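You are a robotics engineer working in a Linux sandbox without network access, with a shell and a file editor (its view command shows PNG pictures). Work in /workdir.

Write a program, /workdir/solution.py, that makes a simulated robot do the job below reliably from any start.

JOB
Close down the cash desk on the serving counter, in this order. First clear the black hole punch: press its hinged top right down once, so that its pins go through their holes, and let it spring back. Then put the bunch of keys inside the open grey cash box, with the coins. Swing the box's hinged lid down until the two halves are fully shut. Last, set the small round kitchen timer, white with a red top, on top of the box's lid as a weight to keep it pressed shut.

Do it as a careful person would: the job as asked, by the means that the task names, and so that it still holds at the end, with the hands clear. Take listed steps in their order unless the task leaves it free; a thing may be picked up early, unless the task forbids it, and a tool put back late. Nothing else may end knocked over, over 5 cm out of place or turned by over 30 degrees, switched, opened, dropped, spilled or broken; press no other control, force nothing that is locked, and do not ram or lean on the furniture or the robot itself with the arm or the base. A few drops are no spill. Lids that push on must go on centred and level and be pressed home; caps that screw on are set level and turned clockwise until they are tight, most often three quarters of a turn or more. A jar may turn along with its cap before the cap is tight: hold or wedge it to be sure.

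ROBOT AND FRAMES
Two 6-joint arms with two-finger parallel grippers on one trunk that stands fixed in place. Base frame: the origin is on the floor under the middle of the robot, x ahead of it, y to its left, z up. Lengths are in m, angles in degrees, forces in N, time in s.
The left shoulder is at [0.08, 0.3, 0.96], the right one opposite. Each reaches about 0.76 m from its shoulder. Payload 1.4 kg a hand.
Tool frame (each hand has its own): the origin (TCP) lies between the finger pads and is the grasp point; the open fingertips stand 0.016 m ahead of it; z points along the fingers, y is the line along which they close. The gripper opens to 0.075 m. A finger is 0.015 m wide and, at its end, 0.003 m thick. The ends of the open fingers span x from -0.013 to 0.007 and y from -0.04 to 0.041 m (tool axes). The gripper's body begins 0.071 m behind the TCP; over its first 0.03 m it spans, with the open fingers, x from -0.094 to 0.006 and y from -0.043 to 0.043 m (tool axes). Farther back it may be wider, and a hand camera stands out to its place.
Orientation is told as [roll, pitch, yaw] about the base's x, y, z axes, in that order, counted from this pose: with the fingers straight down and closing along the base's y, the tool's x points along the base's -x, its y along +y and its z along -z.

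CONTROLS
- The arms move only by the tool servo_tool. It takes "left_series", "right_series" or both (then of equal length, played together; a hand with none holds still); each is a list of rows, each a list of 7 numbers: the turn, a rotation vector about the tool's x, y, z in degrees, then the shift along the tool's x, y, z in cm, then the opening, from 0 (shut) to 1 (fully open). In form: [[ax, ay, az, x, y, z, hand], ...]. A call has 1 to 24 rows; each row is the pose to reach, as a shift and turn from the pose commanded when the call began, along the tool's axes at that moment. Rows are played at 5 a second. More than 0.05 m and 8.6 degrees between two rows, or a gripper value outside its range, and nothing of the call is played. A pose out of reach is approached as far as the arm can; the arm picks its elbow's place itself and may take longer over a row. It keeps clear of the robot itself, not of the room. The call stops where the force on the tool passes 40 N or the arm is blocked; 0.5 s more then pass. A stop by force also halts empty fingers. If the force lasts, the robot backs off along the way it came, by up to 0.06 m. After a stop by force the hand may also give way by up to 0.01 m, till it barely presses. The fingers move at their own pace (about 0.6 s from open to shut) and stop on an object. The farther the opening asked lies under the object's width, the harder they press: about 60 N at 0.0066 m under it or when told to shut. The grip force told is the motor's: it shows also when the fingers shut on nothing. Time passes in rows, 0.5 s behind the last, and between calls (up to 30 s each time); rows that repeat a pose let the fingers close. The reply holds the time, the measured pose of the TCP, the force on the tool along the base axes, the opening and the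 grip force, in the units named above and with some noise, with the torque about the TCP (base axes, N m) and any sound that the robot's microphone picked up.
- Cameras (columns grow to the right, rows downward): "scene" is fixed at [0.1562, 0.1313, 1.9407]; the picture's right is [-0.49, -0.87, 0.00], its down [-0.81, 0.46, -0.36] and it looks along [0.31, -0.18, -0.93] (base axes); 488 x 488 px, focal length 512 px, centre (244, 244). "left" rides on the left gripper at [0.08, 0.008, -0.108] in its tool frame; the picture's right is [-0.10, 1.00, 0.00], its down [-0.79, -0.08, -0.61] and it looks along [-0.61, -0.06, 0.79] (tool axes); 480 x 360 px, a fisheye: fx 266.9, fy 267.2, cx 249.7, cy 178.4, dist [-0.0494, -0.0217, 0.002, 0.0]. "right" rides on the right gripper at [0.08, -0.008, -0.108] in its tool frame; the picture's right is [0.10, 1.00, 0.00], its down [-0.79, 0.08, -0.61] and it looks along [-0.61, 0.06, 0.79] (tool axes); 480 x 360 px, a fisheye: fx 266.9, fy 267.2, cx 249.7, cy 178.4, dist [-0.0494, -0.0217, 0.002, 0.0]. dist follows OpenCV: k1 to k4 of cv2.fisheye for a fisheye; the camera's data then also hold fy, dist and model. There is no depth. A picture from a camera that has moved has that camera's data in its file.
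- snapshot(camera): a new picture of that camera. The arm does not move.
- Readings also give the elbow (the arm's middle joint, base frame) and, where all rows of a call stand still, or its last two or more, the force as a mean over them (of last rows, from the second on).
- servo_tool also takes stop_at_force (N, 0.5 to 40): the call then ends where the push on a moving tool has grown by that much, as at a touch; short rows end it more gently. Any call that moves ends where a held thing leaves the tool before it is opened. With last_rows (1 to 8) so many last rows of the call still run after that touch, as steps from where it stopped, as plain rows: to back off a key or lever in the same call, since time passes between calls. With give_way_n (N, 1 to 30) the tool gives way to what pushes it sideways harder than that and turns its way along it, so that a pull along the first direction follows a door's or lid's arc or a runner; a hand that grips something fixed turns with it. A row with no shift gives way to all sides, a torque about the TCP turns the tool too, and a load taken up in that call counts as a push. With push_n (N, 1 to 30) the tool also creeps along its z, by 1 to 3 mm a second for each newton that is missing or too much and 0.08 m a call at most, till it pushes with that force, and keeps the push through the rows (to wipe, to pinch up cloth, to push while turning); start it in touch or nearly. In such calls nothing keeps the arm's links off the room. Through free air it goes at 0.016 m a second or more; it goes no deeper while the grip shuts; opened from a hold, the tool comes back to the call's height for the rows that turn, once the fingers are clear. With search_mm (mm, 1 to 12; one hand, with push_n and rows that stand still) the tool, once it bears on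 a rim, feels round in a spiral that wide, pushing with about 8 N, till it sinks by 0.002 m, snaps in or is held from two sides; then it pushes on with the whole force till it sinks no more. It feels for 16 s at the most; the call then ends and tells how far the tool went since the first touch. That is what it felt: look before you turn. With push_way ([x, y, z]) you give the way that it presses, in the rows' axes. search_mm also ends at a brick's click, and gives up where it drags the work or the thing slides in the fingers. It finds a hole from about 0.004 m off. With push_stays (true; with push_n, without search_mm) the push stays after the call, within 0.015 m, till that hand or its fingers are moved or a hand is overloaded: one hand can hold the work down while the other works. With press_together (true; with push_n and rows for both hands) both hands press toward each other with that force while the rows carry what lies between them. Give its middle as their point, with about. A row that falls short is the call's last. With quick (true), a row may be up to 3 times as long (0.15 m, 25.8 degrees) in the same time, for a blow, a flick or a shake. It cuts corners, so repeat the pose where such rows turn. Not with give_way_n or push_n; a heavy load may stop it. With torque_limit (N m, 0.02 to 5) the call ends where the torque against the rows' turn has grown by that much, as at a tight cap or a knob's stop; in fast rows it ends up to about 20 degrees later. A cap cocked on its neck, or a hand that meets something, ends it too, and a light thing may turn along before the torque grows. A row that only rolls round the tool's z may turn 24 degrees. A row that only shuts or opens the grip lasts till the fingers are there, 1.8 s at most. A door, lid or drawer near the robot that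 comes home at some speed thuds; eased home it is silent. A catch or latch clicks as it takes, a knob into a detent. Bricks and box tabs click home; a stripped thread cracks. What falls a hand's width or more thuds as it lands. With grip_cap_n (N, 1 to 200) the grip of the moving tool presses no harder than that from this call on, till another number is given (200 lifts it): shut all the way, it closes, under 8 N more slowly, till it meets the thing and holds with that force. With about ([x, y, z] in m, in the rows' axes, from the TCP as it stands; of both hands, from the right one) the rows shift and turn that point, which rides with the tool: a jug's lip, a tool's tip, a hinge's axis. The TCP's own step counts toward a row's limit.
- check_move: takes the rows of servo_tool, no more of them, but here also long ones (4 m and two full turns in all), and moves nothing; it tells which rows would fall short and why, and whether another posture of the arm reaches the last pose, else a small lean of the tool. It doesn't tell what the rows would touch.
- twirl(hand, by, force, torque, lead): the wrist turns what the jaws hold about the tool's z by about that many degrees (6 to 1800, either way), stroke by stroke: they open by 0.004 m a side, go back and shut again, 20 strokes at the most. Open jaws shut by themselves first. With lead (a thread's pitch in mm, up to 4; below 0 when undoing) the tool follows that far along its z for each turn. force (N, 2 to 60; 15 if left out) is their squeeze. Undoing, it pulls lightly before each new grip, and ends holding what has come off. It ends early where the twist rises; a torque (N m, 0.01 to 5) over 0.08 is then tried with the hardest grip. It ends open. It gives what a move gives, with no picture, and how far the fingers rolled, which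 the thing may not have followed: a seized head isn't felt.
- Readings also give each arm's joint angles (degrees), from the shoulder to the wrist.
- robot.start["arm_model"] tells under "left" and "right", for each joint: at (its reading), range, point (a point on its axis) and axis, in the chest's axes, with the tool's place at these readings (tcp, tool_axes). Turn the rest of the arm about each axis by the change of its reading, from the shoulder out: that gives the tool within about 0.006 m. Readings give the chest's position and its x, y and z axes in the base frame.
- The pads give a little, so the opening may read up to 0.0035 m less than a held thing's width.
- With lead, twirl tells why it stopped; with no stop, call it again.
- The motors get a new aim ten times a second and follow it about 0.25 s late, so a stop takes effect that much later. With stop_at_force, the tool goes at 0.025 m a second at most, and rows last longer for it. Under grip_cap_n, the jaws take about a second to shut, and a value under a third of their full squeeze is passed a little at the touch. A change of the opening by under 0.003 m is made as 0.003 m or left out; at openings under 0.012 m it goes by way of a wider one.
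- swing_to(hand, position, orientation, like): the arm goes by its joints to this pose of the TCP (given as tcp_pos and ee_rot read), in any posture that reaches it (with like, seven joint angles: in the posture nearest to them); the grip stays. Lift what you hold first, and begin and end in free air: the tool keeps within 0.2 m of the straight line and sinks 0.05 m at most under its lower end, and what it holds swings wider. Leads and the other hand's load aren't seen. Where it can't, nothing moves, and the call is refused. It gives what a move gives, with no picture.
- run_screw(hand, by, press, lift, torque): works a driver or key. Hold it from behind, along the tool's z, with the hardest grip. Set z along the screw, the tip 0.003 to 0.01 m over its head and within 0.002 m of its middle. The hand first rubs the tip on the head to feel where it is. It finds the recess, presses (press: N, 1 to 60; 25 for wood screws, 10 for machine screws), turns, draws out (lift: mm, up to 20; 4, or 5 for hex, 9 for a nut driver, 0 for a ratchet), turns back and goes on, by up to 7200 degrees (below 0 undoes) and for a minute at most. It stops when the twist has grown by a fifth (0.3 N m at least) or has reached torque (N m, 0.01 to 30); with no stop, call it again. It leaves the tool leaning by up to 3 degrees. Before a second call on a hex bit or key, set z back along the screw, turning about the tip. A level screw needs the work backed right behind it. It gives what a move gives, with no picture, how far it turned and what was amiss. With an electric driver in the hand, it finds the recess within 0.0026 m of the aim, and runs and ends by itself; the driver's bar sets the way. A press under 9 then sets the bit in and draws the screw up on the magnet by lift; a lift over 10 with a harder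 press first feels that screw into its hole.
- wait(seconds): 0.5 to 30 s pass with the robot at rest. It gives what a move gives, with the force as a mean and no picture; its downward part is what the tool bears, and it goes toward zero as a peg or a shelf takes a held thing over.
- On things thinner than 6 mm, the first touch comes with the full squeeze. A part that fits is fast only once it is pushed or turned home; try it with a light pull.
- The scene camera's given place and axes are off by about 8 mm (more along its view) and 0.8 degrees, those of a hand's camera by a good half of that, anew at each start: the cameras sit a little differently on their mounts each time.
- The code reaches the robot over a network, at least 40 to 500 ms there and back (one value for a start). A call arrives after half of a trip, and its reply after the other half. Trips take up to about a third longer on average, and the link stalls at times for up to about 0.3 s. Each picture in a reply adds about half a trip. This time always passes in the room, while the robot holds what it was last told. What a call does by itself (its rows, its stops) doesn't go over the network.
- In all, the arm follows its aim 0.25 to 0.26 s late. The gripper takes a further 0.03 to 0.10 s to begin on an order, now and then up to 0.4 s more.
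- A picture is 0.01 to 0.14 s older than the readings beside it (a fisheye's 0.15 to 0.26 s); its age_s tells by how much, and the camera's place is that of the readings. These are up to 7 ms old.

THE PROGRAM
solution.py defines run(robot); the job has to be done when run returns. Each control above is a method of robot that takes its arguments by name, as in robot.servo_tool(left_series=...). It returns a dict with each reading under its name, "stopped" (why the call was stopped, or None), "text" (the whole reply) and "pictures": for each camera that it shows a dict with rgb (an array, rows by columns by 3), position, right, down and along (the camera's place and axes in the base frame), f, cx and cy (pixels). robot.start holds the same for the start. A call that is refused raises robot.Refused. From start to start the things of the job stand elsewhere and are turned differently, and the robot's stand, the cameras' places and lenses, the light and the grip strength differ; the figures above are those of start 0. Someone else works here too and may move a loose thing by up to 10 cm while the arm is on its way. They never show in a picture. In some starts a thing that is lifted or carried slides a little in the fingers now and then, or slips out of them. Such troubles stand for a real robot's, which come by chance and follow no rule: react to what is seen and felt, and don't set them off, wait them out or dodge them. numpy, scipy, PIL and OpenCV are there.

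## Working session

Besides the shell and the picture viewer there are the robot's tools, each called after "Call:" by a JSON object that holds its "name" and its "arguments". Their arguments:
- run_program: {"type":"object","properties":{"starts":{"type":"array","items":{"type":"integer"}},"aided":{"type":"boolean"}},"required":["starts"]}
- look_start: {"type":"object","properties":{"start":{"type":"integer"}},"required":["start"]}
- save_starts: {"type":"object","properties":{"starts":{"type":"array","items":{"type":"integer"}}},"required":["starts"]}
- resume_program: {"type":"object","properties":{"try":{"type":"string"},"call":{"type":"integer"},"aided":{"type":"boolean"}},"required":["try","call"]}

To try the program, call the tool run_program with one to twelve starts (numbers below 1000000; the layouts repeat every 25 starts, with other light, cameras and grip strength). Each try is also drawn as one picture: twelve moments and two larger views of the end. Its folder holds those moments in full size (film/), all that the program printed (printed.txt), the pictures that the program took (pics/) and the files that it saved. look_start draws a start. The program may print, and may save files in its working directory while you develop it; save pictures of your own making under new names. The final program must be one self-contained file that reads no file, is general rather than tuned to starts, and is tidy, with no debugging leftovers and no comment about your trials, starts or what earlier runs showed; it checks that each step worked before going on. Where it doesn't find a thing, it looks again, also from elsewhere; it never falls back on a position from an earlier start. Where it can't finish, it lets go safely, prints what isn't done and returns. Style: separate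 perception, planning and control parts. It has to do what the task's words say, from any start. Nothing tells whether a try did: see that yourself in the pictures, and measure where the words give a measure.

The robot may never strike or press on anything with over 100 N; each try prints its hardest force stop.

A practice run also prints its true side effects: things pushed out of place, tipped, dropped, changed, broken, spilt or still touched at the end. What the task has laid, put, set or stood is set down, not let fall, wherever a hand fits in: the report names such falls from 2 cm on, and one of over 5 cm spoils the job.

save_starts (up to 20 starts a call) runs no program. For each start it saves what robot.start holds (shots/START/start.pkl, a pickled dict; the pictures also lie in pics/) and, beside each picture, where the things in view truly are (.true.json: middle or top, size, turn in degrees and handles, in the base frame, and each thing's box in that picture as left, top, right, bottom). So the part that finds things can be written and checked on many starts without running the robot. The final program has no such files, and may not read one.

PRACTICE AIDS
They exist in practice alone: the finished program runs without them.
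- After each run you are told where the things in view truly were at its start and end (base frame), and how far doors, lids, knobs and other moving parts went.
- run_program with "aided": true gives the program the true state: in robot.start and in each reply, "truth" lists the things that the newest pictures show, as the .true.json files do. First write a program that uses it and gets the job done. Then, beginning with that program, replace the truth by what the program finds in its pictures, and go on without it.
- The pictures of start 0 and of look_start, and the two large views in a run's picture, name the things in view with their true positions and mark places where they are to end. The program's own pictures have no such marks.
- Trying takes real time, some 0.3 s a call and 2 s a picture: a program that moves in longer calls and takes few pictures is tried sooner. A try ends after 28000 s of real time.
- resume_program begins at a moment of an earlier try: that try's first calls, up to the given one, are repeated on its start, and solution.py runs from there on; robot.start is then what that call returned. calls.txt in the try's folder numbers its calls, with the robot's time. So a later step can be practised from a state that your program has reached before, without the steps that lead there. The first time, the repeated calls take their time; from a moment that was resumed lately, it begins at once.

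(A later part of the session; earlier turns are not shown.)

```bash
cd /workdir && sed -n 1,420p solution.py
```

```text
"""Close down the cash desk: clear the punch, stow the keys, shut the box, weight its lid.

The file has five parts: geometry, the shapes of things, perception, planning and control.
All lengths are in metres and all poses in the robot's base frame.
"""
from contextlib import suppress
from dataclasses import dataclass, replace
from itertools import product

import cv2
import numpy as np
from scipy.optimize import least_squares
from scipy.spatial import ConvexHull, QhullError
from scipy.spatial.transform import Rotation

# ======================================================================================
# Geometry
# ======================================================================================

UP = np.array([0.0, 0.0, 1.0])
FINGERS_DOWN = np.diag([-1.0, 1.0, -1.0])
RNG = np.random.default_rng(0)


def unit(v):
    return v / (np.linalg.norm(v, axis=-1, keepdims=True) + 1e-12)


def turn(axis, degrees):
    """Rotation matrices about the coordinate axis 0, 1 or 2."""
    angle = np.radians(np.asarray(degrees, float))
    i, j = (axis + 1) % 3, (axis + 2) % 3
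    m = np.zeros(angle.shape + (3, 3))
    m[..., axis, axis] = 1.0
    m[..., i, i] = m[..., j, j] = np.cos(angle)
    m[..., j, i] = np.sin(angle)
    m[..., i, j] = -np.sin(angle)
    return m


def from_rotvec(degrees):
    return Rotation.from_rotvec(degrees, degrees=True).as_matrix()


def to_rotvec(matrix):
    return Rotation.from_matrix(matrix).as_rotvec(degrees=True)


def pointing(azimuth, tilt, roll=0.0, lean=0.0):
    """Tool axes for fingers raised by `tilt` from straight down, toward `azimuth`."""
    return turn(2, azimuth) @ turn(0, lean) @ turn(1, -np.asarray(tilt)) @ turn(2, roll) @ FINGERS_DOWN


@dataclass
class Pose:
    """A place `p` and axes `R`; both may carry leading axes for a batch of poses."""
    p: np.ndarray
    R: np.ndarray

    def __getitem__(self, index):
        return Pose(self.p[index], self.R[index])

    def __matmul__(self, other):
        return Pose(self.at(other.p), self.R @ other.R)

    def at(self, point):
        """One local point, or one for each pose of the batch, in the outer frame."""
        return self.p + (self.R @ np.asarray(point, float)[..., None])[..., 0]

    def apply(self, points):
        """A list of local points in the outer frame, for each pose of the batch."""
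        return self.p[..., None, :] + points @ np.swapaxes(self.R, -1, -2)

    def inverse(self):
        back = np.swapaxes(self.R, -1, -2)
        return Pose(-(back @ self.p[..., None])[..., 0], back)

    def shifted(self, shift):
        return Pose(self.p + shift, self.R)

    def backed(self, distance):
        return self.shifted(-distance * self.R[..., 2])

    @property
    def yaw(self):
        return np.degrees(np.arctan2(self.R[..., 1, 0], self.R[..., 0, 0]))


def standing(x, y, z, yaw=0.0):
    return Pose(np.stack(np.broadcast_arrays(x, y, z), -1).astype(float), turn(2, yaw + 0.0 * np.asarray(x)))


def stack(poses, axis=0):
    return Pose(np.stack([q.p for q in poses], axis), np.stack([q.R for q in poses], axis))


def combinations(*choices):
    """Every combination of the choices, as one flat array for each of them."""
    return [part.ravel() for part in np.meshgrid(*choices, indexing="ij")]


def apart(a, b):
    """Distance and angle between two poses."""
    return np.linalg.norm(a.p - b.p), np.linalg.norm(to_rotvec(a.R.T @ b.R))


def upright(pose, level=None):
    return standing(*pose.p[:2], pose.p[2] if level is None else level, pose.yaw)


def between(a, b, step, turn_step):
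    """Poses on the straight way from a (left out) to b."""
    swing = to_rotvec(a.R.T @ b.R)
    count = int(np.ceil(max(np.linalg.norm(b.p - a.p) / step, np.linalg.norm(swing) / turn_step, 1.0)))
    return [Pose(a.p + t * (b.p - a.p), a.R @ from_rotvec(t * swing)) for t in np.arange(1, count + 1) / count]


def rounded_rectangle(half_x, half_y, radius, z, per_corner=4):
    """Corners of a level loop, counter-clockwise."""
    angle = np.radians(np.add.outer([0, 90, 180, 270], np.linspace(0, 90, per_corner))).ravel()
    sign = np.repeat([[1, 1], [-1, 1], [-1, -1], [1, -1]], per_corner, axis=0)
    xy = sign * [half_x - radius, half_y - radius] + radius * np.c_[np.cos(angle), np.sin(angle)]
    return np.c_[xy, np.full(len(xy), z)]


def circle(radius, z, count=32):
    angle = np.linspace(0, 2 * np.pi, count, endpoint=False)
    return np.c_[radius * np.cos(angle), radius * np.sin(angle), np.full(count, z)]


def cuboid(xs, ys, zs):
    return np.array([(x, y, z) for x in xs for y in ys for z in zs], float)


def sample_line(corners, spacing, closed=False):
    """Evenly spaced points along a polyline, and its direction at each of them."""
    corners = np.asarray(corners, float)
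    if closed:
        corners = np.vstack([corners, corners[:1]])
    legs = np.diff(corners, axis=0)
    run = np.r_[0.0, np.cumsum(np.linalg.norm(legs, axis=1))]
    count = max(1, round(run[-1] / spacing))
    marks = (np.arange(count) + 0.5) * run[-1] / count
    leg = np.searchsorted(run, marks) - 1
    return corners[leg] + unit(legs[leg]) * (marks - run[leg])[:, None], unit(legs[leg])


class Solid:
    """The convex hull of some points."""

    def __init__(self, *points):
        points = np.vstack(points)
        hull = ConvexHull(points)
        self.points = points[hull.vertices]
        self.planes = np.unique(hull.equations.round(6), axis=0)

    def moved(self, pose):
        return Solid(pose.apply(self.points))

    def outline(self, eye):
        """Corners of the silhouette as seen from `eye`, clockwise in a picture."""
        rays = self.points - eye
        ahead = unit(unit(rays).mean(0))
        right = unit(np.cross(ahead, np.eye(3)[np.argmin(np.abs(ahead))]))
        flat = np.c_[rays @ right, rays @ np.cross(ahead, right)] / np.maximum(rays @ ahead, 1e-4)[:, None]
        return self.points[ConvexHull(flat).vertices]

    def hides(self, points, eye, grow):
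        """Which points the solid, grown by `grow`, hides from `eye`."""
        at_point = points @ self.planes[:, :3].T + self.planes[:, 3] - grow
        at_eye = eye @ self.planes[:, :3].T + self.planes[:, 3] - grow
        crossing = at_point / np.where(np.abs(at_point - at_eye) < 1e-9, 1e-9, at_point - at_eye)
        enters = np.where(at_point > 0, crossing, 0.0).max(1)
        leaves = np.where(at_eye > 0, crossing, 1.0).min(1)
        return (enters < leaves) & ~((at_point > 0) & (at_eye > 0)).any(1)


# ======================================================================================
# Shapes of the hand and of the things
# ======================================================================================

COUNTER_Z = 0.88
FULL_OPENING = 0.075
TIP = np.array([0.0, 0.0, 0.0155])
CAMERA_IN_TOOL = np.array([0.08, 0.0, -0.108])

# Sections of a finger in the tool frame: z, far x, near x, thickness at the near and far edge.
FINGER_SECTIONS = ((0.015, -0.0055, 0.007, 0.0018, 0.0018), (-0.014, -0.027, 0.007, 0.007, 0.004),
                   (-0.046, -0.047, 0.007, 0.020, 0.016), (-0.066, -0.088, 0.007, 0.0235, 0.0235))
PALM = Solid(cuboid((-0.094, 0.006), (-0.044, 0.044), (-0.101, -0.071)))
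FINGER_RACK = Solid(cuboid((-0.02, 0.006), (-0.04, 0.04), (-0.071, -0.061)))


def finger_corners(side, width):
    """Corners of each section: far inner, near inner, near outer, far outer."""
    corners = [[(far, 0, z), (near, 0, z), (near, thick_near, z), (far, thick_far, z)]
               for z, far, near, thick_near, thick_far in FINGER_SECTIONS]
    return (np.array(corners) + [0, width / 2, 0]) * [1, side, 1]


def hand_solids(width):
    fingers = [finger_corners(side, width) for side in (1, -1)]
    return [Solid(a, b) for finger in fingers for a, b in zip(finger, finger[1:])] + [PALM, FINGER_RACK]


def finger_edges(width):
    """The fingers' silhouette as their own camera sees it."""
    lines = [sample_line(np.vstack([c[2::-1, 0], c[:3, 2]]), 0.002)
             for c in (finger_corners(side, width) for side in (1, -1))]
    return [np.vstack(part) for part in zip(*lines)]


# The box's frame: x along the hinge, y from the front to the hinge, origin under its middle.
BOX_HALF = np.array([0.125, 0.084])
BOX_RIM_Z = 0.053
BOX_FLOOR_Z = 0.0055
COIN_TOP_Z = 0.006
HINGE = np.array([0.0, 0.086, 0.054])
LID_THICK = 0.0305
LID_TOP_Z = HINGE[2] + LID_THICK
LID_OPEN = 105.0
HANDLE_HALF = np.array([0.055, 0.005])
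BOX_RIM = rounded_rectangle(*BOX_HALF, 0.011, BOX_RIM_Z)
BOX_BASE = Solid(BOX_RIM, rounded_rectangle(0.119, 0.0765, 0.011, 0.001))
BOX_FLOOR = rounded_rectangle(0.1175, 0.0748, 0.008, BOX_FLOOR_Z)
LID_RIM = rounded_rectangle(*BOX_HALF, 0.011, 0.0)
LID_SHOULDER = rounded_rectangle(0.1228, 0.0812, 0.011, 0.0237)
LID = Solid(LID_RIM, LID_SHOULDER, rounded_rectangle(0.111, 0.070, 0.011, LID_THICK))
HANDLE = Solid(cuboid((-0.045, 0.045), (-0.002, 0.002), (LID_THICK + 0.005, LID_THICK + 0.009)))


def lid_pose(angle):
    """The lid's frame in the box's frame; its origin is the middle of the lid's rim."""
    axes = turn(0, -np.asarray(angle, float))
    return Pose(HINGE - axes @ (HINGE * [1, 1, 0]), axes)


def box_parts(angle):
    """The solids of the box with its lid at this angle, and its sharp rims."""
    lid = lid_pose(angle)
    return [BOX_BASE, LID.moved(lid), HANDLE.moved(lid)], [BOX_RIM, lid.apply(LID_RIM), lid.apply(LID_SHOULDER)]


SHUT_BOX = [Solid(BOX_BASE.points, lid_pose(0.0).apply(LID.points)), HANDLE.moved(lid_pose(0.0))], []


# The punch's frame: x from the lever's raised end to its hinge.
PUNCH_PIVOT = np.array([0.029, 0.0, 0.034])
PUNCH_CREST = np.array([-0.042, 0.0, 0.0725])
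PUNCH_LIP = np.array([[-0.045, 0.045, 0.0613], [-0.045, -0.045, 0.0613]])
PUNCH_STROKE = 16.0
PUNCH_BASE = Solid(*(rounded_rectangle(0.0525, 0.0575, 0.011, z) for z in (0.0, 0.011)))
PUNCH_FRAME = Solid(cuboid((0.0, 0.04), (-0.0486, 0.0486), (0.007, 0.04)))
PUNCH_LEVER = Solid([(x, side * y, z) for side in (1, -1) for x, y, z in (
    (-0.044, 0.051, 0.074), (-0.048, 0.049, 0.070), (-0.045, 0.053, 0.0613), (-0.025, 0.051, 0.0703),
    (0.0, 0.051, 0.0607), (0.02, 0.051, 0.049), (0.0377, 0.053, 0.035), (0.0377, 0.053, 0.03))])


def lever_pose(angle):
    axes = turn(1, -np.asarray(angle, float))
    return Pose(PUNCH_PIVOT - axes @ PUNCH_PIVOT, axes)


def punch_parts(angle=0.0):
    return [PUNCH_BASE, PUNCH_FRAME, PUNCH_LEVER.moved(lever_pose(angle))], []


TIMER_RADIUS = 0.031
TIMER_HEIGHT = 0.061
TIMER_CAP = Solid(circle(0.0304, 0.0485), circle(0.0279, 0.0564), circle(0.019, TIMER_HEIGHT))
TIMER = Solid(TIMER_CAP.points, circle(TIMER_RADIUS, 0.0))
TIMER_CAP_SIDE = circle(0.0295, 0.0522, 24)
TIMER_SEAMS = [circle(TIMER_RADIUS, 0.0321), circle(TIMER_RADIUS, 0.0339), circle(0.0304, 0.0487)]

# The keys' frame: x from the ring along the middle key; the uppermost key lies toward +y.
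KEY_RING = np.array([-0.021, 0.0, 0.0])
KEY_THICK = 0.0066
KEY_BLADE = Pose(KEY_RING, turn(2, 32)) @ standing(0.0373, 0.001, 0)
KEY_BLADE_WIDTH = 0.008
KEY_OUTLINE = np.vstack([circle(0.036, z, 12) for z in (0.0, KEY_THICK)])
# Points on the blue head, which is the lowest or, with the bunch turned over, the uppermost.
KEY_BLUE = (np.array([[-0.006, -0.018, 0.002], [-0.0105, -0.015, 0.002], [-0.0015, -0.014, 0.002]]),
            np.array([[-0.005, 0.017, KEY_THICK], [0.001, 0.008, KEY_THICK], [-0.006, 0.002, KEY_THICK]]))


def key_edges():
    """Edges of the ring and the three keys as they show from above."""
    blade = [(0.029, 0.004), (0.053, 0.004), (0.057, 0.0), (0.053, -0.004), (0.029, -0.004)]
    half_head = np.array([(0.009, -0.0109), (0.026, -0.0109), (0.0282, -0.009), (0.0282, -0.002)])
    top_head = rounded_rectangle(0.0106, 0.0109, 0.003, 0.0)[list(range(16)) + [0], :2] + [0.0176, 0.0]
    lines = [sample_line(circle(0.0129, 0.0037)[8:26] + KEY_RING, 0.003)]
    for angle, z, head in ((32, KEY_THICK, top_head), (0, 0.0044, half_head - 0.0005), (-32, 0.0024, half_head)):
        for flat in (blade, head):
            lines.append(sample_line(Pose(KEY_RING, turn(2, angle)).apply(np.c_[flat, np.full(len(flat), z)]), 0.003))
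    return [np.vstack(part) for part in zip(*lines)]


# ======================================================================================
# Perception
# ======================================================================================

# What a fit's match has to gain for a correction as large as the expected one.
PRIOR = 0.003


class View:
    """A picture with its camera."""

    def __init__(self, picture):
        self.rgb = picture["rgb"]
        u, _, v = np.linalg.svd(np.array([picture["right"], picture["down"], picture["along"]], float).T)
        self.pose = Pose(np.array(picture["position"], float), u @ v)
        self.focal = np.array([picture["f"], picture.get("fy", picture["f"])])
        self.centre = np.array([picture["cx"], picture["cy"]]) - 0.5
        self.lens = np.array(picture["dist"]) if picture.get("model") == "fisheye" else None
        rows, cols = np.indices(self.rgb.shape[:2])
        self.blind = (self.lens is not None) & (np.hypot(cols - self.centre[0], rows - self.centre[1]) > self.focal[0])

    def _stretch(self, angle):
        k, s = self.lens, angle * angle
        return 1 + s * (k[0] + s * (k[1] + s * (k[2] + s * k[3])))

    def project(self, points):
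        v = (points - self.pose.p) @ self.pose.R
        if self.lens is None:
            return v[..., :2] / np.maximum(v[..., 2:], 1e-3) * self.focal + self.centre
        off = np.hypot(v[..., 0], v[..., 1]) + 1e-12
        angle = np.minimum(np.arctan2(off, v[..., 2]), 1.5)
        return v[..., :2] * (angle * self._stretch(angle) / off)[..., None] * self.focal + self.centre

    def rays(self, pixels):
        flat = (np.asarray(pixels, float) - self.centre) / self.focal
        if self.lens is None:
            return unit(np.concatenate([flat, np.ones_like(flat[..., :1])], -1)) @ self.pose.R.T
        angle = radius = np.linalg.norm(flat, axis=-1, keepdims=True)
        for _ in range(10):
            angle = np.minimum(radius / self._stretch(angle), 1.5)
        return np.concatenate([unit(flat) * np.sin(angle), np.cos(angle)], -1) @ self.pose.R.T

    def on_level(self, pixels, z):
        rays = self.rays(pixels)
        return self.pose.p + rays * (z - self.pose.p[2]) / np.minimum(rays[..., 2:], -1e-3)

    def sample(self, image, points, outside=0):
        """The image's values at a two-dimensional array of points."""
        pixels = self.project(points).astype(np.float32)
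        return cv2.remap(image, pixels, None, cv2.INTER_LINEAR, borderValue=outside)

    def sees(self, points):
        return self.sample(self.blind.astype(np.float32), points[None], 1)[0] < 0.01

    def cover(self, solids, pad):
        """Mark what lies behind these solids as not seen."""
        mask = np.zeros(self.blind.shape, np.uint8)
        for solid in solids:
            border = self.project(sample_line(solid.outline(self.pose.p), 0.003, closed=True)[0])
            cv2.fillPoly(mask, [border.round().astype(np.int32)], 1)
        self.blind |= cv2.dilate(mask, cv2.getStructuringElement(cv2.MORPH_ELLIPSE, (2 * pad + 1,) * 2)) > 0

    def cover_balls(self, centres, radii):
        corners = unit(RNG.normal(size=(60, 3)))
        self.cover([Solid(centre + radius * corners) for centre, radius in zip(centres, radii)], 2)

    def log_colours(self):
        return np.log(cv2.GaussianBlur(self.rgb.astype(np.float32), (0, 0), 0.8) + 25.0)


class EdgeMap:
    """How well each pixel passes for an edge of each direction, at several blurs.

    With `signed`, only edges count where the image falls toward the outside of a shape.
    """
    BINS = 24
    BLURS = (8.0, 4.0, 2.0, 1.0)

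    def __init__(self, view, image, typical, signed=False):
        self.view = view
        image = np.atleast_3d(image)
        gx, gy = (np.atleast_3d(cv2.Scharr(image, cv2.CV_32F, *d, scale=1 / 32)) for d in ((1, 0), (0, 1)))
        xx, xy, yy = (gx * gx).mean(2), (gx * gy).mean(2), (gy * gy).mean(2)
        size = np.sqrt(xx + yy)
        if signed:
            facing = np.arctan2(-gy.mean(2), -gx.mean(2))
        else:
            facing = 0.5 * np.arctan2(2 * xy, xx - yy)
        rows, cols = np.indices(size.shape, dtype=np.float32)
        dx, dy = 1.5 * np.cos(facing), 1.5 * np.sin(facing)
        beside = np.maximum(*(cv2.remap(size, cols + s * dx, rows + s * dy, cv2.INTER_LINEAR) for s in (1, -1)))
        crest = np.clip((size - beside) / (0.15 * size + 1e-6) + 0.5, 0, 1)
        strength = crest * size ** 2 / (size ** 2 + typical ** 2) * ~view.blind
        layers = []
        for k in range(self.BINS if signed else self.BINS // 2):
            agree = np.cos(facing - np.float32(2 * np.pi * k / self.BINS))
            layers.append(strength * (np.maximum(agree, 0) if signed else agree) ** 16)
        self.height, self.count = size.shape[0], len(layers)
        self.maps = {blur: np.vstack([cv2.GaussianBlur(layer, (0, 0), blur) for layer in layers]) * (0.6 + blur)
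                     for blur in self.BLURS}

    def response(self, poses, points, directions, blur=1.0):
        """The edge response at each model point, for each pose of a batch."""
        pixels = self.view.project(poses.apply(points))
        way = self.view.project(poses.apply(points + 0.001 * directions)) - pixels
        layer = np.round(np.arctan2(-way[..., 0], way[..., 1]) * self.BINS / (2 * np.pi)) % self.count
        inside = (pixels[..., 1] > 0) & (pixels[..., 1] < self.height - 1)
        pixels[..., 1] += layer * self.height
        return inside * cv2.remap(self.maps[blur], pixels.astype(np.float32), None, cv2.INTER_LINEAR)


def search(score, spread, blurs, count):
    """The small correction that maximises score(batch, blur), by the cross-entropy method."""
    spread = np.asarray(spread, float)
    mean, shape = np.zeros(len(spread)), np.eye(len(spread))
    best = mean
    for blur in np.repeat(blurs, 4):
        batch = np.vstack([best, RNG.multivariate_normal(mean, shape, count)])
        value = score(batch * spread, blur) - PRIOR * (batch ** 2).sum(1)
        elite = batch[np.argsort(-value)[:count // 12]]
        best, mean = elite[0], elite.mean(0)
        shape = 1.6 * np.cov(elite.T) + 0.1 * shape
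    return best * spread
```

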